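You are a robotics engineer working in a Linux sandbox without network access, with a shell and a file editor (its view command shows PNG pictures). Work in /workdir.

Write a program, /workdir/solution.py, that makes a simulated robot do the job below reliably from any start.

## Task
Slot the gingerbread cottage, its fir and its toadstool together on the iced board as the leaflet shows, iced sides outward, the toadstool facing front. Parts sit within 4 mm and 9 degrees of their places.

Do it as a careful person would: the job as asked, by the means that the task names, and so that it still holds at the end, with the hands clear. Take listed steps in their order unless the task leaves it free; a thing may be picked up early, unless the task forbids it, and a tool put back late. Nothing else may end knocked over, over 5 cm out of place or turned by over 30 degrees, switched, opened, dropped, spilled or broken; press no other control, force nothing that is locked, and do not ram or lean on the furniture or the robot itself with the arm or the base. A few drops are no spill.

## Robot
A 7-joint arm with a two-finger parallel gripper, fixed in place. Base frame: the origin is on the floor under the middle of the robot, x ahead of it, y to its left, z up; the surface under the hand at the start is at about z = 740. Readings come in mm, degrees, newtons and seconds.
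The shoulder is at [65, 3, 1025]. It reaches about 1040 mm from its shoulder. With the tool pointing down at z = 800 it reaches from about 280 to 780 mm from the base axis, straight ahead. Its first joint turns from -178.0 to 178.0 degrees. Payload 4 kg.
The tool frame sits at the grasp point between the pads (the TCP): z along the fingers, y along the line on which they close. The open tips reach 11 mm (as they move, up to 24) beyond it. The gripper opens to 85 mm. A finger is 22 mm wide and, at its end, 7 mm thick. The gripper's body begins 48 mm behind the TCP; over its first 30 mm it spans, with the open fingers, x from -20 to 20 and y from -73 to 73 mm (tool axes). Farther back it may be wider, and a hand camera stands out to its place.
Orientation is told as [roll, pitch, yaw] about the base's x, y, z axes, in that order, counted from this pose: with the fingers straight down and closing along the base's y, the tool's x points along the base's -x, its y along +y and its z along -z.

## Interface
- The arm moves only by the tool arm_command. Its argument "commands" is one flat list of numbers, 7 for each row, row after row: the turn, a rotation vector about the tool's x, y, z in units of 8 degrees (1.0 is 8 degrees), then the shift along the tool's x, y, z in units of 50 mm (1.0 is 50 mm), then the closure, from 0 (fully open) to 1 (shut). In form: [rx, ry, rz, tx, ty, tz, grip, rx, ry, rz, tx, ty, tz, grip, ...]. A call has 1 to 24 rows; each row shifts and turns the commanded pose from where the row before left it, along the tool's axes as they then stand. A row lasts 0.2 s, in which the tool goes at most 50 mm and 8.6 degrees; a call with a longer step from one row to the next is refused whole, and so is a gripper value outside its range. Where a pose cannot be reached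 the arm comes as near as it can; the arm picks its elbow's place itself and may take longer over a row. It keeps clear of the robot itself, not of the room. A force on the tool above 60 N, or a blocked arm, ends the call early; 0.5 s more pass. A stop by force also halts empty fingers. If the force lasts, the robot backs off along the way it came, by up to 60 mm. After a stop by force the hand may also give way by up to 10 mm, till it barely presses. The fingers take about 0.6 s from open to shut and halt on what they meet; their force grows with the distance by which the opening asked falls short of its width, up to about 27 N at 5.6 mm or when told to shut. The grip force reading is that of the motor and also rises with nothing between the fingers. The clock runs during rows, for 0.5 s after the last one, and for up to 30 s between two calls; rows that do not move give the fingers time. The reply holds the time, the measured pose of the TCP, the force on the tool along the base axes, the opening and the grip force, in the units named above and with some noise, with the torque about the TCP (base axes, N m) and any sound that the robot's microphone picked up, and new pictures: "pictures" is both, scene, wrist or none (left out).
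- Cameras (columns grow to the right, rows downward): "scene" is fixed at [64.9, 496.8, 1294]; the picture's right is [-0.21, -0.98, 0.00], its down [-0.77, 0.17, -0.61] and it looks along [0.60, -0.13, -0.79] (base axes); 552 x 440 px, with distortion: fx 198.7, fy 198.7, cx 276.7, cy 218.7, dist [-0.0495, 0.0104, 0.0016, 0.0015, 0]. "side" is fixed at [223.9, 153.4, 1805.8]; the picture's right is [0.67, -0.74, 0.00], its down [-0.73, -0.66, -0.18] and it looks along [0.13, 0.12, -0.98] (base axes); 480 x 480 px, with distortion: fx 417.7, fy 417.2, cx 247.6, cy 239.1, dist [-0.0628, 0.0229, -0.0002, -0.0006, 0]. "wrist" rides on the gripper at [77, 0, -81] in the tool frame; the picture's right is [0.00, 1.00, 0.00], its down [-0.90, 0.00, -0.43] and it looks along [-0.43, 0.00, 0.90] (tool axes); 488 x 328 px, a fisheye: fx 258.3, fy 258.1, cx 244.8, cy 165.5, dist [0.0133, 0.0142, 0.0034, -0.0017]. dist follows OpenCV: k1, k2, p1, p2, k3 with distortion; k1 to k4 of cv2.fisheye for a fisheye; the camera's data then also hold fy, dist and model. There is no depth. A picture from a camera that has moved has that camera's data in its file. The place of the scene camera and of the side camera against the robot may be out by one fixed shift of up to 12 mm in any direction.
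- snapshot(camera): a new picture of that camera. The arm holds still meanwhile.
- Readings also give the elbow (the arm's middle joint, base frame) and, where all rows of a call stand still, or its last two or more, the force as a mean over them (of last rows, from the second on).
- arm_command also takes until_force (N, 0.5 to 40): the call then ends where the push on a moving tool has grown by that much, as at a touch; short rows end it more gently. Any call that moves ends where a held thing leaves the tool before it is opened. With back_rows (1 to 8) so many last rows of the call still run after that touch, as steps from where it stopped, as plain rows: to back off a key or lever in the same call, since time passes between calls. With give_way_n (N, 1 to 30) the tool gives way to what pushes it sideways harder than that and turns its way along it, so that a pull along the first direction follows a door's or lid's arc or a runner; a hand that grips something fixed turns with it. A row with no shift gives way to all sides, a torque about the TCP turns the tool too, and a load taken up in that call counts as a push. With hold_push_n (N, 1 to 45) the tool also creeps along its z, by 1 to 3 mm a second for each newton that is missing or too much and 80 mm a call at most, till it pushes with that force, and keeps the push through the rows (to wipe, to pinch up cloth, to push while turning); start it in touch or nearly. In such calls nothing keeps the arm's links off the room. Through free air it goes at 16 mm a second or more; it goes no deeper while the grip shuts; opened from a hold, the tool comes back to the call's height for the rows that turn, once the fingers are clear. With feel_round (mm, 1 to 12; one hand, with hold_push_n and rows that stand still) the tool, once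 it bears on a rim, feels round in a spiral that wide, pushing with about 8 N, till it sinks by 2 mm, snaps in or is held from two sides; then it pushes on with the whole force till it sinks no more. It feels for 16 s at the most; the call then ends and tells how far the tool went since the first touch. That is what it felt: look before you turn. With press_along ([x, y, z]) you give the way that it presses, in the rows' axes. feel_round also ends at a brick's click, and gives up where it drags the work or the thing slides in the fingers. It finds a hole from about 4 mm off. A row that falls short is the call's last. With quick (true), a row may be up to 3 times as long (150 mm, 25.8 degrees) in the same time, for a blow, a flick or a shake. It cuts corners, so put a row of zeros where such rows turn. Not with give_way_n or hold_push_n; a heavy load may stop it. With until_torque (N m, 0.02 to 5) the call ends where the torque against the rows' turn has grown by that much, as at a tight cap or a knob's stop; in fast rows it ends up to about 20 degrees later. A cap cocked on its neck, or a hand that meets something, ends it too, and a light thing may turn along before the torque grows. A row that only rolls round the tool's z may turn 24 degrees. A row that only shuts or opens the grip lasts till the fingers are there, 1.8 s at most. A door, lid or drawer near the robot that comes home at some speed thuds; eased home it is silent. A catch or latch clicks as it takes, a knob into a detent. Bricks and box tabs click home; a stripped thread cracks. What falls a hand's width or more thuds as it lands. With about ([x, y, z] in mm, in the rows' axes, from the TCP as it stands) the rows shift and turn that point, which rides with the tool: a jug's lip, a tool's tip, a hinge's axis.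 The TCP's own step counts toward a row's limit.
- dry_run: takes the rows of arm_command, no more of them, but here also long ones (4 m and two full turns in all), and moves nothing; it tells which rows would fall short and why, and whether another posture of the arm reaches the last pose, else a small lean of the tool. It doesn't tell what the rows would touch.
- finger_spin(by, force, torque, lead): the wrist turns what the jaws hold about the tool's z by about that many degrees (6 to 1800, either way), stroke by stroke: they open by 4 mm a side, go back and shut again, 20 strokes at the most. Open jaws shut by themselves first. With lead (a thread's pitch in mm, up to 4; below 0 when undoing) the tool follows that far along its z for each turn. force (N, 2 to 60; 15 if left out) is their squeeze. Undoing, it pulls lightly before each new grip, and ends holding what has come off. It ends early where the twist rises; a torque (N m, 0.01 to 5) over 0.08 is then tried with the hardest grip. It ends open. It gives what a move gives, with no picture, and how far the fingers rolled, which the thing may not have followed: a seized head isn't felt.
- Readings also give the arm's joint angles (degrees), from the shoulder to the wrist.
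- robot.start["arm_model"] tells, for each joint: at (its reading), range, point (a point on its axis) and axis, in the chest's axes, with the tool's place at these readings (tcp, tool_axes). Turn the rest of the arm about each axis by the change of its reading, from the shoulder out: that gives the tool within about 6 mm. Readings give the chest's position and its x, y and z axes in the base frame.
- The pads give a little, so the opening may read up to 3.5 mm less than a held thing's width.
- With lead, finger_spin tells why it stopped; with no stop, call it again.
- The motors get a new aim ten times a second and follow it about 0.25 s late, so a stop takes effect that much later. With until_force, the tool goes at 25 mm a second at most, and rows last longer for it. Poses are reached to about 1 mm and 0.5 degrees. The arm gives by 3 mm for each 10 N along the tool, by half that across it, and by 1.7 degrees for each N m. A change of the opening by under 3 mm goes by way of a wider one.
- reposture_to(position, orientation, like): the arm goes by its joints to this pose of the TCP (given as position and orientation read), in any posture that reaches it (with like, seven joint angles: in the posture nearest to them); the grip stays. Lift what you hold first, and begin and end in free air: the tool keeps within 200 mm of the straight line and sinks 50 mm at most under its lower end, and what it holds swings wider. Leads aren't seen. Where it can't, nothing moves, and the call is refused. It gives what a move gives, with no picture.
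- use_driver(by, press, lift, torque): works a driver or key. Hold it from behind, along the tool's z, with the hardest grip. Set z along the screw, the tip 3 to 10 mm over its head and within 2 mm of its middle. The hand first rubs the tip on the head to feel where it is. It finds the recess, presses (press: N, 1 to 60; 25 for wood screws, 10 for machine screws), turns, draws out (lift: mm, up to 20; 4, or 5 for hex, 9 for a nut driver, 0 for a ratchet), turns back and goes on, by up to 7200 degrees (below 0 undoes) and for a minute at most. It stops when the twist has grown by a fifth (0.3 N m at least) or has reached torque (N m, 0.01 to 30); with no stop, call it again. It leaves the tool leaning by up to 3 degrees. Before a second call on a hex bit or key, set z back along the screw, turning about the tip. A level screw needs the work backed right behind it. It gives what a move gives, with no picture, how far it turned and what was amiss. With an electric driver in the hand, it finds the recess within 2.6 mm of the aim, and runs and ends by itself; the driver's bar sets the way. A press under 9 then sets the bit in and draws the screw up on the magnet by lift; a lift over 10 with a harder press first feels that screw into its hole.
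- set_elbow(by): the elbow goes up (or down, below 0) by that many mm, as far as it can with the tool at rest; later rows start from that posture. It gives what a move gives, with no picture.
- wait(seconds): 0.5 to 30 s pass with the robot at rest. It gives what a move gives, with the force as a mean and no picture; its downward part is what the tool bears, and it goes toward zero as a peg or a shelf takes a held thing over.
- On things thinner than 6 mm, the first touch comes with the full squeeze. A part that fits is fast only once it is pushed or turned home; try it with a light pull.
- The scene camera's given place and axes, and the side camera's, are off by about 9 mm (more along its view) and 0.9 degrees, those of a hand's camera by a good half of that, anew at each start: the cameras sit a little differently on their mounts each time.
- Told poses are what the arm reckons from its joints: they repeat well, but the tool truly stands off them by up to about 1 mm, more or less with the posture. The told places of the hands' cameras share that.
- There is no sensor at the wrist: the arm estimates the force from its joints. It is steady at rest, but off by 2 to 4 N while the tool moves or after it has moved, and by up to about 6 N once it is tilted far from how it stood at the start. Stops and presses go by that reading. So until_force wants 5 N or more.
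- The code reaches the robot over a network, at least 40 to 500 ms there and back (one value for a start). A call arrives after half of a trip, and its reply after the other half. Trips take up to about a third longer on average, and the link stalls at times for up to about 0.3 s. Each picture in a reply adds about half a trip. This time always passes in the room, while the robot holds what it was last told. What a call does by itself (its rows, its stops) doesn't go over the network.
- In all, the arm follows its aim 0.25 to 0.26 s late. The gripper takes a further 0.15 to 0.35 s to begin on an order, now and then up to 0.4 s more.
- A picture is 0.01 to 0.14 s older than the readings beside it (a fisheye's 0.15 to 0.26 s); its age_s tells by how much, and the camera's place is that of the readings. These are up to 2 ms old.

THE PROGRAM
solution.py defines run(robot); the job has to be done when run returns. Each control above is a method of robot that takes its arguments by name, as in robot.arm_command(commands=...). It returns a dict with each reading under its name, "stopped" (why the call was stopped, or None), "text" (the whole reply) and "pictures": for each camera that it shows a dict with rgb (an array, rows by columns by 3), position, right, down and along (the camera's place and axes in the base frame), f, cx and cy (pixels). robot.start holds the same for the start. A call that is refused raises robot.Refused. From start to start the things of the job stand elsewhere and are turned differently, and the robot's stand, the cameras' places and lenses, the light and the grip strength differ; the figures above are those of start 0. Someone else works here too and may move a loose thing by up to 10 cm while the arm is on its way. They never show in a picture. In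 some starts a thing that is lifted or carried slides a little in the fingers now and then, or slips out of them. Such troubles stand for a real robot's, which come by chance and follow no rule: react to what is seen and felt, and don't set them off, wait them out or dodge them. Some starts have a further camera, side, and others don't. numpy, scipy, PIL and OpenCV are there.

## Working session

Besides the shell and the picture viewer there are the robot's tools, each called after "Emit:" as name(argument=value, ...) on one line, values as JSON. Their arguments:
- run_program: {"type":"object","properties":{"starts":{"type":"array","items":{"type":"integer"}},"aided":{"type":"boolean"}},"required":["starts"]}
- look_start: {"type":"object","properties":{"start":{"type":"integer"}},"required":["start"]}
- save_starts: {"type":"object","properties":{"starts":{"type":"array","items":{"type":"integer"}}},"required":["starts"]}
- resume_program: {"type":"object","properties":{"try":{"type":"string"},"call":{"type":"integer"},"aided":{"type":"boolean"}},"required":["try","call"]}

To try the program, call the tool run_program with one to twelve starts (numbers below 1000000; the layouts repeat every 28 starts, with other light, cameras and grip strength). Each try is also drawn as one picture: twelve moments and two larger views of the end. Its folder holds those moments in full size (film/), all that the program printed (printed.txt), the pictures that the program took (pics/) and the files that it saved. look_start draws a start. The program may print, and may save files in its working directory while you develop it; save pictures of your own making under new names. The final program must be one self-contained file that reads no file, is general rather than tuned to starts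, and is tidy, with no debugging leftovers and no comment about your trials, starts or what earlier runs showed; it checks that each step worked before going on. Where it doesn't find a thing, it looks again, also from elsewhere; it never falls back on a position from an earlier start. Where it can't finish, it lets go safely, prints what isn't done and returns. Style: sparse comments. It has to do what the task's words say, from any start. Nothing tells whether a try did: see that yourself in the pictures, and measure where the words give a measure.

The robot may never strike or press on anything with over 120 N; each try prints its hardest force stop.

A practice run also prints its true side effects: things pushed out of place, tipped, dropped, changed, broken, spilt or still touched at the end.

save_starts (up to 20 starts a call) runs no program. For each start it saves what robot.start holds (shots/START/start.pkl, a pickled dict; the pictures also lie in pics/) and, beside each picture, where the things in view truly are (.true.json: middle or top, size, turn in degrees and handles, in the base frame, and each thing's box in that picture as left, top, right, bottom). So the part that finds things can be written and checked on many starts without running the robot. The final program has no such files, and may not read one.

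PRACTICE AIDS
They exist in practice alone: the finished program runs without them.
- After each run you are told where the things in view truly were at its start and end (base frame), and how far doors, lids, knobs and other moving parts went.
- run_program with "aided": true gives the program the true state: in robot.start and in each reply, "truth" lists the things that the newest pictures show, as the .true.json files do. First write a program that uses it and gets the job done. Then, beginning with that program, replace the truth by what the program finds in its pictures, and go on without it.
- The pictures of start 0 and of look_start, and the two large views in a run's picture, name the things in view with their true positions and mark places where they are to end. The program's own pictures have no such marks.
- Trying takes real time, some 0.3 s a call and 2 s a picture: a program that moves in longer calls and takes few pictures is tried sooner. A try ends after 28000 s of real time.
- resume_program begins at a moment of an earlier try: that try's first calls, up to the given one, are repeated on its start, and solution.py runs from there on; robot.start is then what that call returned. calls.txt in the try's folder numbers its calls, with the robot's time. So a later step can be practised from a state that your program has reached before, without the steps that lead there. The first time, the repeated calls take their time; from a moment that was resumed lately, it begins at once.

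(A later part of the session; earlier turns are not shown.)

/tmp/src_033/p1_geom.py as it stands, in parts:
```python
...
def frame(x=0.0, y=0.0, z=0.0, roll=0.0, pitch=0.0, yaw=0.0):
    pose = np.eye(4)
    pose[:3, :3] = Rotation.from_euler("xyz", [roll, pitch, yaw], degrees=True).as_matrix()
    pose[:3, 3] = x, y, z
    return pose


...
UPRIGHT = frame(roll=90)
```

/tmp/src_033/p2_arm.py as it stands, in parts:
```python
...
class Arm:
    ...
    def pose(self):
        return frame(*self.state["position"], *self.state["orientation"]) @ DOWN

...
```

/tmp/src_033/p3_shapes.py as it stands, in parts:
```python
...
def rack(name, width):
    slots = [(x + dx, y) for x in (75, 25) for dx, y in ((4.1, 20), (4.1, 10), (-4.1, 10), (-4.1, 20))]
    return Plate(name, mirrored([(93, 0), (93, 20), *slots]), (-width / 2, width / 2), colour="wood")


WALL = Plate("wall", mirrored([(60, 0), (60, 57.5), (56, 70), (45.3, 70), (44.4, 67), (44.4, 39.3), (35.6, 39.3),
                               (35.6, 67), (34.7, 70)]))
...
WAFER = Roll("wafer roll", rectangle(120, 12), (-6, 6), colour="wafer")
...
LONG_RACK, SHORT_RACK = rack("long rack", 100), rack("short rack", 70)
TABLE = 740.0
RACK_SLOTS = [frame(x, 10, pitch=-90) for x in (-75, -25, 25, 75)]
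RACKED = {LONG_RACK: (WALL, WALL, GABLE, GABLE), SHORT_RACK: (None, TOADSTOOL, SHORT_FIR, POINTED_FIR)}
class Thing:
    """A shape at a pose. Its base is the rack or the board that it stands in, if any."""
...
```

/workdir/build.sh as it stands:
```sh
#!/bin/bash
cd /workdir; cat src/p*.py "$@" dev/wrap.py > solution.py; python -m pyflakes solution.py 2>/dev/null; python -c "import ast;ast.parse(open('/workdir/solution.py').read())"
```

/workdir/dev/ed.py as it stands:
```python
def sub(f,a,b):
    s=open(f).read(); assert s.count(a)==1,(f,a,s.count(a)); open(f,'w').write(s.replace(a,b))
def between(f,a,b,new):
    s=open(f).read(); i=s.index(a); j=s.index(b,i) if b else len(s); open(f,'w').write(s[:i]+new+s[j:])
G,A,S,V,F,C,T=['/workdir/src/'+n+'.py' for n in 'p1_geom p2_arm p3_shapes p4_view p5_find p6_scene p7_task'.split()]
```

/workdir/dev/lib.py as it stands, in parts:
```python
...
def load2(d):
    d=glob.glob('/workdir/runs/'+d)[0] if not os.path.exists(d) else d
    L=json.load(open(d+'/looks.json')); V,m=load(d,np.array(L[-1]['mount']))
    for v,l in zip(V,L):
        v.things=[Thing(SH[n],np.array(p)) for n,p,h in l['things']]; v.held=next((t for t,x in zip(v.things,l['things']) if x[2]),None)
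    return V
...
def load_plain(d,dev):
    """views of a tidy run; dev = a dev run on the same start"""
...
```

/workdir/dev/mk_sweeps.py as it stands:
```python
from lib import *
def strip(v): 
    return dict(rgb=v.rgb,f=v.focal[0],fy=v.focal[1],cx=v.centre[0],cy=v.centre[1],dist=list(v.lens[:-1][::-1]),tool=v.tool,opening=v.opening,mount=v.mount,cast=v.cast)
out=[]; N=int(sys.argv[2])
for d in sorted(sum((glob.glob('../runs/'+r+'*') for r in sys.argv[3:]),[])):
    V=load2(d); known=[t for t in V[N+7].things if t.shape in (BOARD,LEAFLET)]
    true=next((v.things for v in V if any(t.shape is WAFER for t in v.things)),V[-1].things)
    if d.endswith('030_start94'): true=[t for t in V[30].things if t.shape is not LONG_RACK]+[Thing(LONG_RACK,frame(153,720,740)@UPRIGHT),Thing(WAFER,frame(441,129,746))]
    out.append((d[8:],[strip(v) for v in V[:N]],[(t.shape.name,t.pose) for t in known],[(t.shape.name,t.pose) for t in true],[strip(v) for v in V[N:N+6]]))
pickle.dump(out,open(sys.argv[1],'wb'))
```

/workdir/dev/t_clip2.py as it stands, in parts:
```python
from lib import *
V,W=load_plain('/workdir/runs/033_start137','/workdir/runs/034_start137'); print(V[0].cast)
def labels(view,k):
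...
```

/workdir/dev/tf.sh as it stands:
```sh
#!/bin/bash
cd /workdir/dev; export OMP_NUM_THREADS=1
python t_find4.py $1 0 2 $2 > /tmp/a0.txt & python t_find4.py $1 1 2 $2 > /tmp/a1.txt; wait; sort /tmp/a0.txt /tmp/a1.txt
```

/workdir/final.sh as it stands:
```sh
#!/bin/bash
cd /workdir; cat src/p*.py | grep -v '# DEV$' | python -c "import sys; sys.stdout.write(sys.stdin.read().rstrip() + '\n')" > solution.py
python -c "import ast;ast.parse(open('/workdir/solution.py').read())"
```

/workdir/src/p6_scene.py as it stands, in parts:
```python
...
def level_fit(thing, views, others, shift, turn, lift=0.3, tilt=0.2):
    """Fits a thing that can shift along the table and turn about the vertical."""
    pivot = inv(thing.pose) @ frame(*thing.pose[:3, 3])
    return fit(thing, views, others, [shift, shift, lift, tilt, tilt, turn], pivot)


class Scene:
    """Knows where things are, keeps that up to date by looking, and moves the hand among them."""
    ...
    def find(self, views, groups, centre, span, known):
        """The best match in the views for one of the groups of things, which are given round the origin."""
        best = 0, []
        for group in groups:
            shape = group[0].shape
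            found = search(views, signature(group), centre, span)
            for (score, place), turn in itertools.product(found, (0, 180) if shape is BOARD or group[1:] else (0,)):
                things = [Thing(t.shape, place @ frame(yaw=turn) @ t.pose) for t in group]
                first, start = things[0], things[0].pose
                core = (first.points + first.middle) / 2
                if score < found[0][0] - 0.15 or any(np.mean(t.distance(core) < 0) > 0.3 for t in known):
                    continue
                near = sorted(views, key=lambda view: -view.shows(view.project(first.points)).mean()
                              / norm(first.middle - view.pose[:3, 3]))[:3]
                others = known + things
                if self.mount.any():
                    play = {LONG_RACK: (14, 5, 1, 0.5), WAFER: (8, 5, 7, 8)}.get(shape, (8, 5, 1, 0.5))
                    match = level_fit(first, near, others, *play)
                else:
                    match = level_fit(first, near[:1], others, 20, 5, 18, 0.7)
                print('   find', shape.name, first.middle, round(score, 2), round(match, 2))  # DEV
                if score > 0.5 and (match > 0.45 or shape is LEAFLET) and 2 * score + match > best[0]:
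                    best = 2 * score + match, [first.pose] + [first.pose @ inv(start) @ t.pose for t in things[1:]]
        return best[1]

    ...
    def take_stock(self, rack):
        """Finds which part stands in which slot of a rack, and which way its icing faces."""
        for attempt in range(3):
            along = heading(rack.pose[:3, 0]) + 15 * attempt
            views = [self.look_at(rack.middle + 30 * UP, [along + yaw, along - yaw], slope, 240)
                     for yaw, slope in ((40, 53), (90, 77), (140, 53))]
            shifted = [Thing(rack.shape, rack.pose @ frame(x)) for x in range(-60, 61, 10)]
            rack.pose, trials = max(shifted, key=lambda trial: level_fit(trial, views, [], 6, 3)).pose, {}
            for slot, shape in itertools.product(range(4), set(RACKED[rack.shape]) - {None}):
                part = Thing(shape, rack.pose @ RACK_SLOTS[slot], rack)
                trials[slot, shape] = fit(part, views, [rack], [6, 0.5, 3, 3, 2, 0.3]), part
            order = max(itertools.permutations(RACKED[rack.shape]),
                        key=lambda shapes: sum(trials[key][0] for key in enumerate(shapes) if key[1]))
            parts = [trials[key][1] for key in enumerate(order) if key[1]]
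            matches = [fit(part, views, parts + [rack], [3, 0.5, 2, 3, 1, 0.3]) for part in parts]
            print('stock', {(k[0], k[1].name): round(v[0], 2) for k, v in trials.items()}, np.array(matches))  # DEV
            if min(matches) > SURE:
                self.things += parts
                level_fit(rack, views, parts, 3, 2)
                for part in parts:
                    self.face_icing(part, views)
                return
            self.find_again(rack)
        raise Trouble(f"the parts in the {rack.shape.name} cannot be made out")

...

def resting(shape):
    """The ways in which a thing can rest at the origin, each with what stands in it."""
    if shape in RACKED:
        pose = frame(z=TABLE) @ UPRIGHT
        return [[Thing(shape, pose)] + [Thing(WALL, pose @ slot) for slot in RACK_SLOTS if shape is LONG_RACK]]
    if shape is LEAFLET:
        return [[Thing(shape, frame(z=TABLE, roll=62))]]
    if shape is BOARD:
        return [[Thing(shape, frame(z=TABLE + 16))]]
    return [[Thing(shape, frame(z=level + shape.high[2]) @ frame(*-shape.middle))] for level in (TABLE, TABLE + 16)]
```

```bash
cd /workdir/dev && export OMP_NUM_THREADS=1; grep -c "^stock" ../runs/03[12]*/out.txt | grep -v ":2"; for s in 031_start111 031_start112 032_start116 032_start119; do grep "^stock\|find short rack" ../runs/$s/out.txt | sed 's/{.*}//' | head -7; echo; done
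cat > t_stock.py <<'EOF'
from lib import *
import time
rng=np.random.default_rng(int(sys.argv[1]))
D=sorted(glob.glob('../runs/03[124]*'))[int(sys.argv[1])::2]
for d in D:
    V=load2(d)
    k=next((i for i,v in enumerate(V) if any(t.shape is WALL for t in v.things)),len(V))
    shape,views=LONG_RACK,V[k-3:k]
    true=[t for t in V[min(k,len(V)-1)].things if t.shape is shape][0]
    out=[]
    p=true.pose@frame(rng.uniform(-55,55),0,rng.uniform(-3,3),pitch=rng.uniform(-1.5,1.5))
    for mode in (0,1):
        t0=time.time()
        sh=[Thing(shape,p@frame(x)) for x in range(-60,61,10)]
        m=np.array([level_fit(t,views,[Thing(WALL,t.pose@s) for s in RACK_SLOTS if mode],6,3) for t in sh]); e=np.array([norm(t.middle-true.middle) for t in sh])
        out.append('err %.1f m %.2f margin %.2f'%(e[m.argmax()],m.max(),m[e<5].max()-m[e>5].max()))
    print(d[8:],k,out,round(time.time()-t0,1),flush=True)
EOF
(python t_stock.py 0 > /tmp/s0.txt & python t_stock.py 1 > /tmp/s1.txt; wait); sort /tmp/s0.txt /tmp/s1.txt
```

```text
../runs/031_start111/out.txt:3
../runs/031_start112/out.txt:3
../runs/032_start116/out.txt:3
../runs/032_start119/out.txt:3
   find short rack [680.36 207.94 751.06] 0.83 0.65
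   find short rack [719.49 215.51 750.75] 0.79 0.64
   find short rack [649.59 201.91 750.58] 0.77 0.63
   find short rack [741.57 219.81 750.91] 0.72 0.56
   find short rack [409.66 179.7  749.38] 0.69 0.5
   find short rack [621.56 196.38 750.64] 0.69 0.68
stock  [0.51 0.4  0.5 ]

   find short rack [711.54 113.   749.55] 0.78 0.7
   find short rack [745.39 132.09 750.2 ] 0.76 0.64
   find short rack [766.44 143.79 750.18] 0.72 0.52
   find short rack [683.05  97.05 749.61] 0.7 0.66
   find short rack [118.94 480.93 749.54] 0.65 0.56
   find short rack [559.87 279.9  749.79] 0.64 0.5
stock  [0.46 0.34 0.4 ]

   find short rack [712.93 164.42 750.31] 0.78 0.67
   find short rack [722.28 200.11 749.95] 0.76 0.65
   find short rack [354.18 313.13 749.79] 0.7 0.48
   find short rack [704.57 130.41 749.73] 0.7 0.62
   find short rack [592.52 294.94 748.52] 0.68 0.51
   find short rack [727.45 221.74 750.14] 0.68 0.5
stock  [0.28 0.47 0.49]

   find short rack [ 514.2  -204.68  751.57] 0.84 0.66
   find short rack [ 479.37 -212.18  751.48] 0.81 0.64
   find short rack [ 549.66 -197.03  751.3 ] 0.8 0.66
   find short rack [ 452.72 -217.83  751.24] 0.71 0.67
stock  [0.46 0.37 0.43]
   find short rack [ 501.72 -207.09  749.59] 0.86 0.77
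   find short rack [ 523.75 -202.36  749.52] 0.82 0.55

031_start102 23 ['err 0.6 m 0.41 margin 0.09', 'err 0.3 m 0.72 margin 0.24'] 1.0
031_start104 23 ['err 0.5 m 0.51 margin 0.10', 'err 0.6 m 0.82 margin 0.21'] 0.9
031_start106 23 ['err 0.8 m 0.43 margin 0.07', 'err 0.7 m 0.72 margin 0.20'] 0.9
031_start107 23 ['err 0.2 m 0.49 margin 0.06', 'err 0.2 m 0.76 margin 0.12'] 0.9
031_start108 23 ['err 0.3 m 0.50 margin 0.10', 'err 0.4 m 0.78 margin 0.17'] 0.9
031_start109 23 ['err 0.5 m 0.44 margin 0.06', 'err 0.1 m 0.69 margin 0.21'] 0.9
031_start110 23 ['err 0.4 m 0.50 margin 0.09', 'err 0.1 m 0.78 margin 0.21'] 0.9
031_start111 29 ['err 0.1 m 0.52 margin 0.09', 'err 0.2 m 0.77 margin 0.20'] 0.9
031_start112 29 ['err 0.7 m 0.47 margin 0.09', 'err 0.1 m 0.71 margin 0.17'] 0.9
031_start113 23 ['err 0.3 m 0.49 margin 0.05', 'err 0.1 m 0.68 margin 0.09'] 1.0
031_start94 23 ['err 0.2 m 0.44 margin 0.12', 'err 0.2 m 0.68 margin 0.21'] 0.9
031_start98 23 ['err 0.2 m 0.46 margin 0.10', 'err 0.1 m 0.64 margin 0.18'] 0.9
032_start114 23 ['err 0.2 m 0.37 margin 0.07', 'err 0.2 m 0.66 margin 0.16'] 0.9
032_start115 23 ['err 0.3 m 0.50 margin 0.12', 'err 0.1 m 0.84 margin 0.25'] 0.9
032_start116 29 ['err 0.1 m 0.55 margin 0.11', 'err 0.2 m 0.85 margin 0.20'] 0.9
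032_start117 23 ['err 0.1 m 0.51 margin 0.11', 'err 0.3 m 0.70 margin 0.20'] 1.0
032_start118 23 ['err 0.6 m 0.49 margin 0.06', 'err 0.8 m 0.80 margin 0.21'] 0.9
032_start119 29 ['err 0.4 m 0.48 margin 0.13', 'err 0.2 m 0.75 margin 0.22'] 1.0
032_start120 23 ['err 0.3 m 0.46 margin 0.11', 'err 0.1 m 0.74 margin 0.17'] 0.9
032_start121 23 ['err 0.4 m 0.41 margin 0.04', 'err 0.2 m 0.77 margin 0.24'] 0.9
032_start122 23 ['err 0.3 m 0.46 margin 0.11', 'err 0.0 m 0.77 margin 0.22'] 0.9
032_start123 23 ['err 0.3 m 0.47 margin 0.07', 'err 0.2 m 0.79 margin 0.22'] 0.9
032_start124 23 ['err 0.1 m 0.50 margin 0.07', 'err 0.1 m 0.78 margin 0.16'] 1.0
032_start125 23 ['err 0.6 m 0.42 margin 0.01', 'err 0.7 m 0.69 margin 0.13'] 0.9
034_start137 23 ['err 0.8 m 0.42 margin 0.05', 'err 1.4 m 0.75 margin 0.20'] 1.0
```

```bash
cd /workdir/dev && export OMP_NUM_THREADS=1; python - <<'EOF'
from ed import *
sub(C, '''            rack.pose, trials = max(shifted, key=lambda trial: level_fit(trial, views, [], 6, 3)).pose, {}
''', '''            rack.pose, trials = max(shifted, key=lambda trial: level_fit(trial, views, stocked(trial), 6, 3)).pose, {}
''')
sub(C, '''def resting(shape):
    """The ways in which a thing can rest at the origin, each with what stands in it."""
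    if shape in RACKED:
        pose = frame(z=TABLE) @ UPRIGHT
        return [[Thing(shape, pose)] + [Thing(WALL, pose @ slot) for slot in RACK_SLOTS if shape is LONG_RACK]]
''', '''def stocked(rack):
    """A rack, with stand-ins for its parts where they hide much of it."""
    return [rack] + [Thing(WALL, rack.pose @ slot) for slot in RACK_SLOTS if rack.shape is LONG_RACK]


def resting(shape):
    """The ways in which a thing can rest at the origin, each with what stands in it."""
    if shape in RACKED:
        return [stocked(Thing(shape, frame(z=TABLE) @ UPRIGHT))]
''')
EOF
python mk_sweeps.py /tmp/sweeps11.pkl 11 031 032 034 && timeout 550 ./tf.sh /tmp/sweeps11.pkl slrw
```

```text
031_start102  90/81#0  83/64  24 | 70/75#1  60/54  31 | 91/86#0  84/56  37 | 90/82#0  84/56  32 | 98/95#0  85/55  53 31
031_start104  91/84#0  79/59  37 | 76/83#0  62/57  40 | 92/82#0  77/59  38 | 90/75#0  77/59  29 | 97/94#0  83/74  34 31
031_start106  89/66#0  80/47  29 | 72/65#1  65/51  21 | 88/75#1  68/35  61 | 89/71#0  68/35  58 | 97/59#0  84/67   5 31
031_start107  91/68#0  80/57  22 | 72/77#1  66/54  29 | 93/82#0   0/ 0 176 | 92/76#0   0/ 0 169 | 94/96#0  82/68  40 31
031_start108  81/84#0  71/67  27 | 77/86#0  74/38  52 | 91/89#0  78/41  62 | 89/80#0  78/41  51 | 97/83#0  85/52  43 31
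031_start109  82/81#0  77/60  26 | 71/73#1  61/62  21 | 87/80#1   0/ 0 168 | 90/74#0   0/ 0 165 | 95/92#0  83/64  40 31
031_start110  92/72#0  81/56  27 | 71/77#1  60/55  33 | 90/78#0   0/ 0 169 | 87/76#0   0/ 0 164 | 91/90#0  69/92  20 30
031_start111  87/85#0  79/61  32 | 76/74#0  64/57  29 | 91/84#1   0/ 0 176 | 92/79#0   0/ 0 172 | 91/91#1  79/68  35 30
031_start112  80/88#0  73/67  28 | 74/70#0  59/62  23 | 88/88#1   0/ 0 177 | 90/77#0   0/ 0 168 | 98/78#0  84/54  38 30
031_start113  89/83#0  81/63  28 | 70/76#0  58/56  32 | 91/83#0   0/ 0 175 | 88/81#0   0/ 0 170 | 87/88#1  69/75  31 30
031_start94   88/78#0  80/50  36 | 69/79#1  61/57  30 | 90/78#0  69/29  71 | 89/78#0  69/29  70 | 99/87#0  84/60  42 31
031_start98   87/69#0  76/47  34 | 74/65#1  65/51  23 | 94/76#0   0/ 0 171 | 92/76#0   0/ 0 169 | 96/81#0  81/54  42 31
032_start114  90/88#0  80/60  38 | 68/63#0  60/47  25 | 88/88#1  69/31  77 | 89/75#0  69/31  65 | 98/69#0  85/44  39 30
032_start115  81/90#0  75/60  36 | 78/75#1  63/55  35 | 90/88#0   0/ 0 179 | 87/83#0   0/ 0 171 | 92/88#0  80/61  39 30
032_start116  82/85#0  77/65  25 | 73/81#1  67/60  27 | 93/86#0  79/54  46 | 92/83#0  79/54  42 | 98/95#0  85/63  45 31
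032_start117  90/79#0  79/63  27 | 70/69#1  61/51  27 | 89/76#0   0/ 0 166 | 89/74#0   0/ 0 164 | 97/70#0  77/63  27 31
032_start118  91/84#0  78/63  34 | 73/88#1  63/65  33 | 92/92#0   0/ 0 185 | 92/84#0   0/ 0 177 | 94/95#0  67/83  39 31
032_start119 ! 0/ 0#-1 84/65 -150 | 70/85#1  64/58  33 | 92/80#0   0/ 0 173 | 89/81#0   0/ 0 171 | 82/87#0  71/52  46 31
032_start120  91/72#0  81/54  28 | 76/75#0  66/49  37 | 89/83#1   0/ 0 173 | 89/76#0   0/ 0 166 | 97/95#0  85/66  41 30
032_start121  83/72#0  68/59  28 | 74/78#1  61/57  34 | 89/85#1  75/47  53 | 91/72#0  75/47  42 | 98/87#0  85/63  37 30
032_start122  86/84#0  79/60  31 | 70/86#1  63/72  21 | 91/85#1  69/35  73 | 92/81#0  69/35  70 | 98/92#0  86/60  44 30
032_start123  89/79#0  78/56  34 | 71/78#1  60/54  35 | 90/78#1   0/ 0 169 | 90/75#0   0/ 0 166 | 94/84#0  84/55  39 30
032_start124  86/87#0  77/64  32 | 70/72#0  63/50  29 | 90/82#0   0/ 0 173 | 89/80#0   0/ 0 170 | 96/97#0  85/66  42 30
032_start125  77/79#0  69/68  19 | 75/81#1  62/59  35 | 88/74#0   0/ 0 163 | 85/73#0   0/ 0 159 | 97/95#0  85/61  46 30
034_start137  84/90#0  76/64  34 | 73/82#1  63/62  30 | 90/91#0   0/ 0 182 | 88/85#0   0/ 0 174 |! 0/ 0#-1 91/93 -185 31
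```

```bash
cd /workdir/dev && export OMP_NUM_THREADS=1; grep -n "stocked\|play = \|cut = \|range(-60" ../src/*.py; python - <<'EOF'
from ed import *
sub(C, '''                    play = {LONG_RACK: (14, 5, 1, 0.5), WAFER: (8, 5, 7, 8)}.get(shape, (8, 5, 1, 0.5))
                    match = level_fit(first, near, others, *play)
''', '''                    lift, tilt = (7, 8) if shape is WAFER else (1, 0.5)
                    match = level_fit(first, near, others, 14 if shape in RACKED else 8, 5, lift, tilt)
''')
EOF
cat > t_137w.py <<'EOF'
from lib import *
V,W=load_plain('/workdir/runs/033_start137','/workdir/runs/034_start137')
s=Scene(None); s.mount=V[0].mount
print('wafer found at', s.find(V[:11],resting(WAFER),np.array([170,60,740.]),750,W[-1].things)[0][:3,3], 'truth 505 -356 746')
EOF
python t_137w.py | tail -1; timeout 500 ./tf.sh /tmp/sweeps11.pkl s
```

```text
../src/p5_find.py:29:        plain, cut = (norm(np.diff(seen - guess), axis=3) for guess in (expected, np.minimum(expected, 0)))
../src/p6_scene.py:129:                    play = {LONG_RACK: (14, 5, 1, 0.5), WAFER: (8, 5, 7, 8)}.get(shape, (8, 5, 1, 0.5))
../src/p6_scene.py:189:            shifted = [Thing(rack.shape, rack.pose @ frame(x)) for x in range(-60, 61, 10)]
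../src/p6_scene.py:190:            rack.pose, trials = max(shifted, key=lambda trial: level_fit(trial, views, stocked(trial), 6, 3)).pose, {}
../src/p6_scene.py:298:def stocked(rack):
../src/p6_scene.py:306:        return [stocked(Thing(shape, frame(z=TABLE) @ UPRIGHT))]
wafer found at [ 505.53 -356.64  749.27] truth 505 -356 746
031_start102  90/81#0  83/65  23 5
031_start104  91/84#0  79/59  37 5
031_start106  89/66#0  80/50  26 5
031_start107  91/67#0  79/54  25 5
031_start108  81/83#0  75/63  26 5
031_start109  82/80#0  77/60  25 6
031_start110  92/74#0  81/56  29 5
031_start111  87/84#0  79/61  31 6
031_start112  80/88#0  76/63  29 6
031_start113  89/82#0  78/66  27 5
031_start94   88/78#0  80/50  36 5
031_start98   87/67#0  78/46  31 5
032_start114  90/88#0  80/60  38 5
032_start115  81/89#0  75/59  36 6
032_start116  82/86#0  77/63  28 5
032_start117  90/80#0  79/63  28 5
032_start118  91/83#0  78/63  33 5
032_start119  84/85#0  80/66  23 5
032_start120  91/73#0  81/54  29 5
032_start121  83/72#0  68/59  28 5
032_start122  86/85#0  79/62  30 5
032_start123  89/79#0  78/56  34 5
032_start124  86/87#0  77/64  32 5
032_start125  77/80#0  72/59  26 5
034_start137  84/90#0  80/65  29 5
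```

```bash
cd /workdir && ./build.sh; tail -3 solution.py
```

```text
    print('cpu', round(_time.process_time() - t), 'pics', len(_R.pics))
    _json.dump(_LOOKS, open('looks.json', 'w'))
    _json.dump(_R.pics, open('pics.json', 'w')); _sys.stdout = out
```

Emit:
run_program(starts=[138,139,140,141,142,143,144,145,146,147,148,149])

```text
start 138: the program ran to its end; ended at 683 s after 418 calls; force stops 0; side effects: none; picture: runs/035_start138/film.png
truly, at the start (base frame, mm): iced cottage board middle [305.0, 484.0, 748.0], turned -104.0 degrees; gingerbread wall middle [87.0, 661.0, 785.0], turned -49.0 degrees; gingerbread gable middle [162.0, 726.0, 799.0], turned -49.0 degrees; gingerbread roof panel middle [439.0, 234.0, 751.0], turned -150.0 degrees; gingerbread wall middle [125.0, 694.0, 785.0], turned -49.0 degrees; gingerbread gable middle [200.0, 759.0, 799.0], turned -49.0 degrees; gingerbread roof panel middle [514.0, 388.0, 751.0], turned -64.0 degrees; wafer roll middle [442.0, 406.0, 746.0], turned -139.0 degrees; toadstool biscuit middle [592.0, 173.0, 779.0], turned -51.0 degrees; short fir biscuit middle [631.0, 205.0, 787.0], turned -51.0 degrees; pointed fir biscuit middle [670.0, 236.0, 795.0], turned -51.0 degrees; long biscuit rack middle [144.0, 710.0, 750.0], turned -49.0 degrees
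truly, at the end (base frame, mm): iced cottage board middle [305.0, 484.0, 748.0], turned -104.0 degrees; gingerbread wall middle [326.0, 567.0, 781.0], turned 166.0 degrees; gingerbread gable middle [355.0, 519.0, 805.0], turned 76.0 degrees; gingerbread roof panel middle [307.0, 491.0, 838.0], turned -104.0 degrees; gingerbread wall middle [306.0, 489.0, 781.0], turned -14.0 degrees; gingerbread gable middle [277.0, 538.0, 805.0], turned -104.0 degrees; gingerbread roof panel middle [325.0, 565.0, 838.0], turned -104.0 degrees; wafer roll middle [316.0, 528.0, 863.0], turned 166.0 degrees; toadstool biscuit middle [236.0, 414.0, 775.0], turned -104.0 degrees; short fir biscuit middle [319.0, 393.0, 783.0], turned 76.0 degrees; pointed fir biscuit middle [319.0, 393.0, 801.0], turned -14.0 degrees; cottage leaflet middle [513.0, 669.0, 873.0], turned -45.0 degrees; long biscuit rack middle [144.0, 710.0, 750.0], turned -49.0 degrees

start 139: the program ran to its end; ended at 684 s after 425 calls; force stops 0; side effects: none; picture: runs/035_start139/film.png
truly, at the start (base frame, mm): iced cottage board middle [312.0, 426.0, 748.0], turned -38.0 degrees; gingerbread wall middle [54.0, 482.0, 785.0], turned -16.0 degrees; gingerbread gable middle [83.0, 578.0, 799.0], turned -16.0 degrees; gingerbread roof panel middle [404.0, 195.0, 751.0], turned 22.0 degrees; gingerbread wall middle [68.0, 530.0, 785.0], turned -16.0 degrees; gingerbread gable middle [97.0, 626.0, 799.0], turned -16.0 degrees; gingerbread roof panel middle [567.0, 320.0, 751.0], turned -43.0 degrees; wafer roll middle [399.0, 392.0, 762.0], turned 39.0 degrees; toadstool biscuit middle [647.0, 202.0, 779.0], turned -79.0 degrees; short fir biscuit middle [696.0, 211.0, 787.0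], turned -79.0 degrees; pointed fir biscuit middle [745.0, 221.0, 795.0], turned -79.0 degrees; long biscuit rack middle [76.0, 554.0, 750.0], turned -16.0 degrees
truly, at the end (base frame, mm): iced cottage board middle [312.0, 426.0, 748.0], turned -38.0 degrees; gingerbread wall middle [245.0, 478.0, 781.0], turned -128.0 degrees; gingerbread gable middle [252.0, 422.0, 805.0], turned -38.0 degrees; gingerbread roof panel middle [306.0, 430.0, 838.0], turned -38.0 degrees; gingerbread wall middle [308.0, 428.0, 781.0], turned 52.0 degrees; gingerbread gable middle [301.0, 485.0, 805.0], turned 142.0 degrees; gingerbread roof panel middle [247.0, 477.0, 838.0], turned 142.0 degrees; wafer roll middle [277.0, 454.0, 863.0], turned -128.0 degrees; toadstool biscuit middle [348.0, 334.0, 775.0], turned -38.0 degrees; short fir biscuit middle [401.0, 401.0, 783.0], turned -38.0 degrees; pointed fir biscuit middle [401.0, 401.0, 801.0], turned -128.0 degrees; cottage leaflet middle [444.0, 617.0, 873.0], turned -44.0 degrees; long biscuit rack middle [76.0, 554.0, 750.0], turned -16.0 degrees

start 140: the program ran to its end; ended at 779 s after 519 calls; force stops 0; side effects: none; picture: runs/035_start140/film.png
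truly, at the start (base frame, mm): iced cottage board middle [338.0, 379.0, 748.0], turned 125.0 degrees; gingerbread wall middle [61.0, 431.0, 785.0], turned -37.0 degrees; gingerbread gable middle [122.0, 511.0, 799.0], turned -37.0 degrees; gingerbread roof panel middle [448.0, 199.0, 751.0], turned -36.0 degrees; gingerbread wall middle [91.0, 471.0, 785.0], turned -37.0 degrees; gingerbread gable middle [152.0, 551.0, 799.0], turned -37.0 degrees; gingerbread roof panel middle [569.0, 288.0, 751.0], turned -41.0 degrees; wafer roll middle [560.0, 80.0, 746.0], turned 67.0 degrees; toadstool biscuit middle [682.0, 96.0, 779.0], turned -61.0 degrees; short fir biscuit middle [725.0, 121.0, 787.0], turned -61.0 degrees; pointed fir biscuit middle [769.0, 145.0, 795.0], turned -61.0 degrees; long biscuit rack middle [107.0, 491.0, 750.0], turned -37.0 degrees; cottage leaflet middle [549.0, 563.0, 873.0], turned -45.0 degrees
truly, at the end (base frame, mm): iced cottage board middle [338.0, 379.0, 748.0], turned 125.0 degrees; gingerbread wall middle [341.0, 374.0, 781.0], turned -145.0 degrees; gingerbread gable middle [396.0, 366.0, 805.0], turned 125.0 degrees; gingerbread roof panel middle [386.0, 311.0, 838.0], turned -54.0 degrees; gingerbread wall middle [387.0, 309.0, 781.0], turned 35.0 degrees; gingerbread gable middle [331.0, 318.0, 805.0], turned -55.0 degrees; gingerbread roof panel middle [342.0, 373.0, 838.0], turned 126.0 degrees; wafer roll middle [364.0, 342.0, 863.0], turned 36.0 degrees; toadstool biscuit middle [330.0, 478.0, 775.0], turned 125.0 degrees; short fir biscuit middle [260.0, 429.0, 783.0], turned 125.0 degrees; pointed fir biscuit middle [260.0, 429.0, 801.0], turned 35.0 degrees; long biscuit rack middle [107.0, 491.0, 750.0], turned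 -37.0 degrees; cottage leaflet middle [549.0, 563.0, 873.0], turned -45.0 degrees

start 141: the program ran to its end; ended at 852 s after 497 calls; force stops 0; side effects: none; picture: runs/035_start141/film.png
truly, at the start (base frame, mm): iced cottage board middle [363.0, 440.0, 748.0], turned -155.0 degrees; gingerbread wall middle [74.0, 512.0, 785.0], turned -21.0 degrees; gingerbread gable middle [110.0, 605.0, 799.0], turned -21.0 degrees; gingerbread roof panel middle [466.0, 212.0, 751.0], turned -63.0 degrees; gingerbread wall middle [92.0, 559.0, 785.0], turned -21.0 degrees; gingerbread gable middle [128.0, 652.0, 799.0], turned -21.0 degrees; gingerbread roof panel middle [576.0, 331.0, 751.0], turned -66.0 degrees; wafer roll middle [423.0, 433.0, 762.0], turned -156.0 degrees; toadstool biscuit middle [688.0, 189.0, 779.0], turned -30.0 degrees; short fir biscuit middle [713.0, 233.0, 787.0], turned -30.0 degrees; pointed fir biscuit middle [738.0, 276.0, 795.0], turned -30.0 degrees; long biscuit rack middle [101.0, 582.0, 750.0], turned -21.0 degrees; cottage leaflet middle [565.0, 615.0, 873.0], turned -45.0 degrees
truly, at the end (base frame, mm): iced cottage board middle [363.0, 440.0, 748.0], turned -155.0 degrees; gingerbread wall middle [440.0, 477.0, 781.0], turned 115.0 degrees; gingerbread gable middle [421.0, 423.0, 805.0], turned 25.0 degrees; gingerbread roof panel middle [438.0, 477.0, 838.0], turned 25.0 degrees; gingerbread wall middle [367.0, 443.0, 781.0], turned -65.0 degrees; gingerbread gable middle [387.0, 496.0, 805.0], turned -155.0 degrees; gingerbread roof panel middle [370.0, 442.0, 838.0], turned 25.0 degrees; wafer roll middle [404.0, 460.0, 863.0], turned -65.0 degrees; toadstool biscuit middle [264.0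, 449.0, 775.0], turned -155.0 degrees; short fir biscuit middle [300.0, 372.0, 783.0], turned 25.0 degrees; pointed fir biscuit middle [300.0, 372.0, 801.0], turned 115.0 degrees; cottage leaflet middle [565.0, 615.0, 873.0], turned -45.0 degrees; long biscuit rack middle [101.0, 582.0, 750.0], turned -21.0 degrees

start 142: the program ran to its end; ended at 659 s after 414 calls; force stops 0; side effects: none; picture: runs/035_start142/film.png
truly, at the start (base frame, mm): iced cottage board middle [298.0, 551.0, 748.0], turned 123.0 degrees; gingerbread wall middle [45.0, 675.0, 785.0], turned -49.0 degrees; gingerbread gable middle [121.0, 740.0, 799.0], turned -49.0 degrees; gingerbread roof panel middle [363.0, 284.0, 751.0], turned 46.0 degrees; gingerbread wall middle [83.0, 708.0, 785.0], turned -49.0 degrees; gingerbread gable middle [159.0, 773.0, 799.0], turned -49.0 degrees; gingerbread roof panel middle [455.0, 356.0, 751.0], turned 65.0 degrees; wafer roll middle [468.0, 107.0, 746.0], turned 0.0 degrees; toadstool biscuit middle [541.0, 241.0, 779.0], turned -55.0 degrees; short fir biscuit middle [581.0, 270.0, 787.0], turned -55.0 degrees; pointed fir biscuit middle [622.0, 299.0, 795.0], turned -55.0 degrees; short biscuit rack middle [561.0, 256.0, 750.0], turned -55.0 degrees
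truly, at the end (base frame, mm): iced cottage board middle [298.0, 551.0, 748.0], turned 123.0 degrees; gingerbread wall middle [301.0, 547.0, 781.0], turned -147.0 degrees; gingerbread gable middle [356.0, 535.0, 805.0], turned 123.0 degrees; gingerbread roof panel middle [342.0, 481.0, 838.0], turned 123.0 degrees; gingerbread wall middle [344.0, 479.0, 781.0], turned 33.0 degrees; gingerbread gable middle [288.0, 491.0, 805.0], turned -57.0 degrees; gingerbread roof panel middle [301.0, 545.0, 838.0], turned 123.0 degrees; wafer roll middle [322.0, 512.0, 863.0], turned 33.0 degrees; toadstool biscuit middle [294.0, 650.0, 775.0], turned 123.0 degrees; short fir biscuit middle [223.0, 604.0, 783.0], turned -57.0 degrees; pointed fir biscuit middle [222.0, 604.0, 801.0], turned -147.0 degrees; cottage leaflet middle [478.0, 704.0, 873.0], turned -45.0 degrees; long biscuit rack middle [102.0, 724.0, 750.0], turned -49.0 degrees

start 143: the program ran to its end; ended at 710 s after 431 calls; force stops 0; side effects: none; picture: runs/035_start143/film.png
truly, at the start (base frame, mm): iced cottage board middle [384.0, 381.0, 748.0], turned 120.0 degrees; gingerbread wall middle [130.0, 458.0, 785.0], turned -26.0 degrees; gingerbread gable middle [174.0, 548.0, 799.0], turned -26.0 degrees; gingerbread roof panel middle [504.0, 166.0, 751.0], turned -22.0 degrees; gingerbread wall middle [152.0, 503.0, 785.0], turned -26.0 degrees; gingerbread gable middle [196.0, 593.0, 799.0], turned -26.0 degrees; gingerbread roof panel middle [625.0, 292.0, 751.0], turned -23.0 degrees; wafer roll middle [452.0, 290.0, 762.0], turned -133.0 degrees; toadstool biscuit middle [709.0, 190.0, 779.0], turned -39.0 degrees; short fir biscuit middle [740.0, 229.0,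 787.0], turned -39.0 degrees; pointed fir biscuit middle [772.0, 268.0, 795.0], turned -39.0 degrees; long biscuit rack middle [163.0, 526.0, 750.0], turned -26.0 degrees
truly, at the end (base frame, mm): iced cottage board middle [384.0, 381.0, 748.0], turned 120.0 degrees; gingerbread wall middle [426.0, 308.0, 781.0], turned 30.0 degrees; gingerbread gable middle [441.0, 363.0, 805.0], turned 120.0 degrees; gingerbread roof panel middle [387.0, 376.0, 838.0], turned 120.0 degrees; gingerbread wall middle [386.0, 377.0, 781.0], turned -150.0 degrees; gingerbread gable middle [371.0, 323.0, 805.0], turned -60.0 degrees; gingerbread roof panel middle [425.0, 310.0, 838.0], turned -60.0 degrees; wafer roll middle [406.0, 343.0, 863.0], turned -150.0 degrees; toadstool biscuit middle [384.0, 480.0, 775.0], turned 120.0 degrees; short fir biscuit middle [311.0, 437.0, 783.0], turned 120.0 degrees; pointed fir biscuit middle [311.0, 437.0, 801.0], turned 30.0 degrees; cottage leaflet middle [534.0, 617.0, 873.0], turned -50.0 degrees; long biscuit rack middle [163.0, 526.0, 750.0], turned -26.0 degrees

start 144: the program ran to its end; ended at 773 s after 426 calls; force stops 0; side effects: none; picture: runs/035_start144/film.png
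truly, at the start (base frame, mm): iced cottage board middle [436.0, 479.0, 748.0], turned -33.0 degrees; gingerbread wall middle [227.0, 589.0, 785.0], turned -34.0 degrees; gingerbread gable middle [283.0, 672.0, 799.0], turned -34.0 degrees; gingerbread roof panel middle [342.0, 323.0, 751.0], turned -137.0 degrees; gingerbread wall middle [255.0, 630.0, 785.0], turned -34.0 degrees; gingerbread gable middle [310.0, 713.0, 799.0], turned -34.0 degrees; gingerbread roof panel middle [607.0, 295.0, 751.0], turned -90.0 degrees; wafer roll middle [439.0, 220.0, 746.0], turned 7.0 degrees; toadstool biscuit middle [703.0, 127.0, 779.0], turned -14.0 degrees; short fir biscuit middle [715.0, 176.0, 787.0], turned -14.0 degrees; pointed fir biscuit middle [728.0, 224.0, 795.0], turned -14.0 degrees; upper fountain column middle [790.0, -66.0, 779.0], turned -45.0 degrees; short biscuit rack middle [709.0, 152.0, 750.0], turned -14.0 degrees; lower fountain column middle [839.0, -136.0, 787.0], turned -45.0 degrees
truly, at the end (base frame, mm): iced cottage board middle [436.0, 479.0, 748.0], turned -33.0 degrees; gingerbread wall middle [365.0, 526.0, 781.0], turned -123.0 degrees; gingerbread gable middle [420.0, 538.0, 805.0], turned 147.0 degrees; gingerbread roof panel middle [430.0, 483.0, 838.0], turned -33.0 degrees; gingerbread wall middle [432.0, 482.0, 781.0], turned 57.0 degrees; gingerbread gable middle [376.0, 471.0, 805.0], turned -33.0 degrees; gingerbread roof panel middle [365.0, 524.0, 838.0], turned 147.0 degrees; wafer roll middle [397.0, 503.0, 863.0], turned 57.0 degrees; toadstool biscuit middle [480.0, 390.0, 775.0], turned -33.0 degrees; short fir biscuit middle [526.0, 463.0, 783.0], turned 146.0 degrees; pointed fir biscuit middle [526.0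, 462.0, 801.0], turned 57.0 degrees; cottage leaflet middle [619.0, 620.0, 873.0], turned -43.0 degrees; long biscuit rack middle [269.0, 651.0, 750.0], turned -34.0 degrees

start 145: the program ran to its end; ended at 700 s after 404 calls; force stops 0; side effects: none; picture: runs/035_start145/film.png
truly, at the start (base frame, mm): iced cottage board middle [254.0, 455.0, 748.0], turned 40.0 degrees; gingerbread wall middle [96.0, 554.0, 785.0], turned -13.0 degrees; gingerbread gable middle [118.0, 651.0, 799.0], turned -13.0 degrees; gingerbread roof panel middle [311.0, 264.0, 751.0], turned -24.0 degrees; gingerbread wall middle [107.0, 602.0, 785.0], turned -13.0 degrees; gingerbread gable middle [129.0, 700.0, 799.0], turned -13.0 degrees; gingerbread roof panel middle [454.0, 342.0, 751.0], turned 37.0 degrees; wafer roll middle [535.0, 76.0, 746.0], turned -120.0 degrees; toadstool biscuit middle [525.0, 164.0, 779.0], turned -45.0 degrees; short fir biscuit middle [560.0, 199.0, 787.0], turned -45.0 degrees; pointed fir biscuit middle [595.0, 235.0, 795.0], turned -45.0 degrees; cottage leaflet middle [461.0, 606.0, 873.0], turned -44.0 degrees; short biscuit rack middle [542.0, 182.0, 750.0], turned -45.0 degrees; long biscuit rack middle [112.0, 627.0, 750.0], turned -13.0 degrees
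truly, at the end (base frame, mm): iced cottage board middle [254.0, 455.0, 748.0], turned 40.0 degrees; gingerbread wall middle [190.0, 400.0, 781.0], turned -50.0 degrees; gingerbread gable middle [246.0, 396.0, 805.0], turned 40.0 degrees; gingerbread roof panel middle [249.0, 451.0, 838.0], turned 40.0 degrees; gingerbread wall middle [251.0, 452.0, 781.0], turned 130.0 degrees; gingerbread gable middle [195.0, 456.0, 805.0], turned -140.0 degrees; gingerbread roof panel middle [191.0, 402.0, 838.0], turned 40.0 degrees; wafer roll middle [220.0, 426.0, 863.0], turned -50.0 degrees; toadstool biscuit middle [352.0, 472.0, 775.0], turned 40.0 degrees; short fir biscuit middle [297.0, 536.0, 783.0], turned 40.0 degrees; pointed fir biscuit middle [297.0, 536.0, 801.0], turned 130.0 degrees; long biscuit rack middle [112.0, 627.0, 750.0], turned -13.0 degrees; cottage leaflet middle [461.0, 606.0, 873.0], turned -44.0 degrees

start 146: the program ran to its end; ended at 798 s after 415 calls; force stops 0; side effects: none; picture: runs/035_start146/film.png
truly, at the start (base frame, mm): iced cottage board middle [503.0, 140.0, 748.0], turned 86.0 degrees; gingerbread wall middle [374.0, 484.0, 785.0], turned -89.0 degrees; gingerbread gable middle [474.0, 486.0, 799.0], turned -89.0 degrees; gingerbread roof panel middle [329.0, 36.0, 751.0], turned 15.0 degrees; gingerbread wall middle [424.0, 485.0, 785.0], turned -89.0 degrees; gingerbread gable middle [524.0, 487.0, 799.0], turned -89.0 degrees; gingerbread roof panel middle [622.0, -171.0, 751.0], turned 18.0 degrees; wafer roll middle [477.0, -85.0, 746.0], turned -167.0 degrees; toadstool biscuit middle [423.0, -169.0, 779.0], turned -101.0 degrees; short fir biscuit middle [473.0, -178.0, 787.0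], turned -101.0 degrees; pointed fir biscuit middle [522.0, -187.0, 795.0], turned -101.0 degrees; short biscuit rack middle [448.0, -173.0, 750.0], turned -101.0 degrees; upper fountain column middle [362.0, -405.0, 779.0], turned -90.0 degrees; lower fountain column middle [347.0, -490.0, 787.0], turned -90.0 degrees; fountain basin middle [522.0, -515.0, 760.0], turned -90.0 degrees; fountain auger middle [357.0, -585.0, 827.0], turned -90.0 degrees
truly, at the end (base frame, mm): iced cottage board middle [503.0, 140.0, 748.0], turned 86.0 degrees; gingerbread wall middle [502.0, 135.0, 781.0], turned 176.0 degrees; gingerbread gable middle [539.0, 92.0, 805.0], turned 86.0 degrees; gingerbread roof panel middle [497.0, 57.0, 838.0], turned 85.0 degrees; gingerbread wall middle [497.0, 55.0, 781.0], turned -4.0 degrees; gingerbread gable middle [460.0, 98.0, 805.0], turned -94.0 degrees; gingerbread roof panel middle [501.0, 133.0, 838.0], turned 85.0 degrees; wafer roll middle [499.0, 95.0, 863.0], turned 175.0 degrees; toadstool biscuit middle [558.0, 221.0, 775.0], turned 86.0 degrees; short fir biscuit middle [474.0, 228.0, 783.0], turned 85.0 degrees; pointed fir biscuit middle [474.0, 227.0, 801.0], turned 176.0 degrees; cottage leaflet middle [736.0, 210.0, 873.0], turned -90.0 degrees; long biscuit rack middle [449.0, 485.0, 750.0], turned -89.0 degrees

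start 147: the program ran to its end; ended at 732 s after 408 calls; force stops 0; side effects: none; picture: runs/035_start147/film.png
truly, at the start (base frame, mm): iced cottage board middle [592.0, 162.0, 748.0], turned 95.0 degrees; gingerbread wall middle [510.0, 428.0, 785.0], turned -74.0 degrees; gingerbread gable middle [607.0, 454.0, 799.0], turned -74.0 degrees; gingerbread roof panel middle [429.0, 142.0, 751.0], turned -4.0 degrees; gingerbread wall middle [558.0, 441.0, 785.0], turned -74.0 degrees; gingerbread gable middle [655.0, 468.0, 799.0], turned -74.0 degrees; gingerbread roof panel middle [602.0, -80.0, 751.0], turned -71.0 degrees; wafer roll middle [611.0, -221.0, 746.0], turned -81.0 degrees; toadstool biscuit middle [479.0, -212.0, 779.0], turned -78.0 degrees; short fir biscuit middle [528.0, -202.0, 787.0], turned -78.0 degrees; pointed fir biscuit middle [576.0, -191.0, 795.0], turned -78.0 degrees; long biscuit rack middle [582.0, 448.0, 750.0], turned -74.0 degrees; cottage leaflet middle [817.0, 165.0, 873.0], turned -85.0 degrees
truly, at the end (base frame, mm): iced cottage board middle [592.0, 162.0, 748.0], turned 95.0 degrees; gingerbread wall middle [592.0, 158.0, 781.0], turned -175.0 degrees; gingerbread gable middle [635.0, 121.0, 805.0], turned 95.0 degrees; gingerbread roof panel middle [599.0, 80.0, 838.0], turned -85.0 degrees; gingerbread wall middle [599.0, 78.0, 781.0], turned 5.0 degrees; gingerbread gable middle [556.0, 114.0, 805.0], turned -85.0 degrees; gingerbread roof panel middle [593.0, 156.0, 838.0], turned 95.0 degrees; wafer roll middle [595.0, 118.0, 863.0], turned 5.0 degrees; toadstool biscuit middle [635.0, 251.0, 775.0], turned 94.0 degrees; short fir biscuit middle [551.0, 245.0, 783.0], turned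 94.0 degrees; pointed fir biscuit middle [551.0, 244.0, 801.0], turned 4.0 degrees; cottage leaflet middle [817.0, 165.0, 873.0], turned -85.0 degrees; long biscuit rack middle [582.0, 448.0, 750.0], turned -74.0 degrees

start 148: the program ran to its end; ended at 702 s after 404 calls; force stops 0; side effects: none; picture: runs/035_start148/film.png
truly, at the start (base frame, mm): iced cottage board middle [261.0, 377.0, 748.0], turned -44.0 degrees; gingerbread wall middle [33.0, 463.0, 785.0], turned -36.0 degrees; gingerbread gable middle [91.0, 544.0, 799.0], turned -36.0 degrees; gingerbread roof panel middle [364.0, 187.0, 751.0], turned -41.0 degrees; gingerbread wall middle [62.0, 504.0, 785.0], turned -36.0 degrees; gingerbread gable middle [120.0, 585.0, 799.0], turned -36.0 degrees; gingerbread roof panel middle [591.0, 346.0, 751.0], turned 129.0 degrees; wafer roll middle [528.0, 39.0, 746.0], turned 174.0 degrees; toadstool biscuit middle [592.0, 162.0, 779.0], turned -56.0 degrees; short fir biscuit middle [633.0, 190.0, 787.0], turned -56.0 degrees; pointed fir biscuit middle [675.0, 218.0, 795.0], turned -56.0 degrees; cottage leaflet middle [444.0, 635.0, 873.0], turned -46.0 degrees; long biscuit rack middle [77.0, 524.0, 750.0], turned -36.0 degrees; short biscuit rack middle [613.0, 176.0, 750.0], turned -56.0 degrees
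truly, at the end (base frame, mm): iced cottage board middle [261.0, 377.0, 748.0], turned -44.0 degrees; gingerbread wall middle [200.0, 436.0, 781.0], turned -134.0 degrees; gingerbread gable middle [257.0, 436.0, 805.0], turned 136.0 degrees; gingerbread roof panel middle [256.0, 381.0, 838.0], turned -44.0 degrees; gingerbread wall middle [257.0, 380.0, 781.0], turned 46.0 degrees; gingerbread gable middle [201.0, 379.0, 805.0], turned -44.0 degrees; gingerbread roof panel middle [202.0, 435.0, 838.0], turned 136.0 degrees; wafer roll middle [229.0, 408.0, 863.0], turned -134.0 degrees; toadstool biscuit middle [287.0, 282.0, 775.0], turned -44.0 degrees; short fir biscuit middle [346.0, 342.0, 783.0], turned 136.0 degrees; pointed fir biscuit middle [346.0, 342.0, 801.0], turned -134.0 degrees; long biscuit rack middle [77.0, 524.0, 750.0], turned -36.0 degrees; cottage leaflet middle [444.0, 635.0, 873.0], turned -46.0 degrees

start 149: the program ran to its end; ended at 710 s after 427 calls; force stops 0; side effects: none; picture: runs/035_start149/film.png
truly, at the start (base frame, mm): iced cottage board middle [242.0, 418.0, 748.0], turned -61.0 degrees; gingerbread wall middle [56.0, 604.0, 785.0], turned -45.0 degrees; gingerbread gable middle [127.0, 675.0, 799.0], turned -45.0 degrees; gingerbread roof panel middle [391.0, 215.0, 751.0], turned -77.0 degrees; gingerbread wall middle [92.0, 640.0, 785.0], turned -45.0 degrees; gingerbread gable middle [162.0, 710.0, 799.0], turned -45.0 degrees; gingerbread roof panel middle [542.0, 381.0, 751.0], turned -62.0 degrees; wafer roll middle [445.0, 67.0, 746.0], turned -179.0 degrees; toadstool biscuit middle [561.0, 149.0, 779.0], turned -59.0 degrees; short fir biscuit middle [604.0, 174.0, 787.0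], turned -59.0 degrees; pointed fir biscuit middle [647.0, 200.0, 795.0], turned -59.0 degrees; long biscuit rack middle [109.0, 657.0, 750.0], turned -45.0 degrees
truly, at the end (base frame, mm): iced cottage board middle [242.0, 418.0, 748.0], turned -61.0 degrees; gingerbread wall middle [200.0, 491.0, 781.0], turned -151.0 degrees; gingerbread gable middle [185.0, 437.0, 805.0], turned -60.0 degrees; gingerbread roof panel middle [239.0, 423.0, 838.0], turned 119.0 degrees; gingerbread wall middle [239.0, 421.0, 781.0], turned 29.0 degrees; gingerbread gable middle [254.0, 476.0, 805.0], turned 119.0 degrees; gingerbread roof panel middle [202.0, 490.0, 838.0], turned -61.0 degrees; wafer roll middle [221.0, 457.0, 863.0], turned -151.0 degrees; toadstool biscuit middle [240.0, 319.0, 775.0], turned -61.0 degrees; short fir biscuit middle [314.0, 360.0, 783.0], turned 119.0 degrees; pointed fir biscuit middle [314.0, 361.0, 801.0], turned -151.0 degrees; long biscuit rack middle [109.0, 657.0, 750.0], turned -45.0 degrees; cottage leaflet middle [408.0, 668.0, 873.0], turned -48.0 degrees
```

```bash
cd /workdir && rm -rf /tmp/src_035 && cp -r src /tmp/src_035 && ./final.sh && python dev/lint.py; awk 'length > 120' solution.py; md5sum solution.py; for d in runs/035_*; do echo "$d blocked=$(grep -c BLOCKED $d/out.txt) regrip=$(grep -c REGRIP $d/out.txt) stock=$(grep -c ^stock $d/out.txt) | $(grep 'TROUBLE\|heard\|Traceback' $d/out.txt | cut -c1-110 | tr '\n' ';') $(grep 'in place' $d/out.txt)"; done
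```

```text
never used run
30cbd507d09c820a7d73d693fa35df4b  solution.py
runs/035_start138 blocked=1 regrip=1 stock=2 |  All parts are in place.
runs/035_start139 blocked=0 regrip=0 stock=2 |  All parts are in place.
runs/035_start140 blocked=6 regrip=6 stock=2 |  All parts are in place.
runs/035_start141 blocked=4 regrip=4 stock=2 |  All parts are in place.
runs/035_start142 blocked=1 regrip=1 stock=2 |  All parts are in place.
runs/035_start143 blocked=0 regrip=0 stock=2 |  All parts are in place.
runs/035_start144 blocked=1 regrip=1 stock=2 |  All parts are in place.
runs/035_start145 blocked=0 regrip=0 stock=2 |  All parts are in place.
runs/035_start146 blocked=1 regrip=1 stock=2 |  All parts are in place.
runs/035_start147 blocked=1 regrip=1 stock=2 |  All parts are in place.
runs/035_start148 blocked=0 regrip=0 stock=2 |  All parts are in place.
runs/035_start149 blocked=0 regrip=0 stock=2 |    TROUBLE stopped in row 20: the held thing left the tool; the commanded pose is now the measured one;   TROUBLE the pointed fir has moved; All parts are in place.
```

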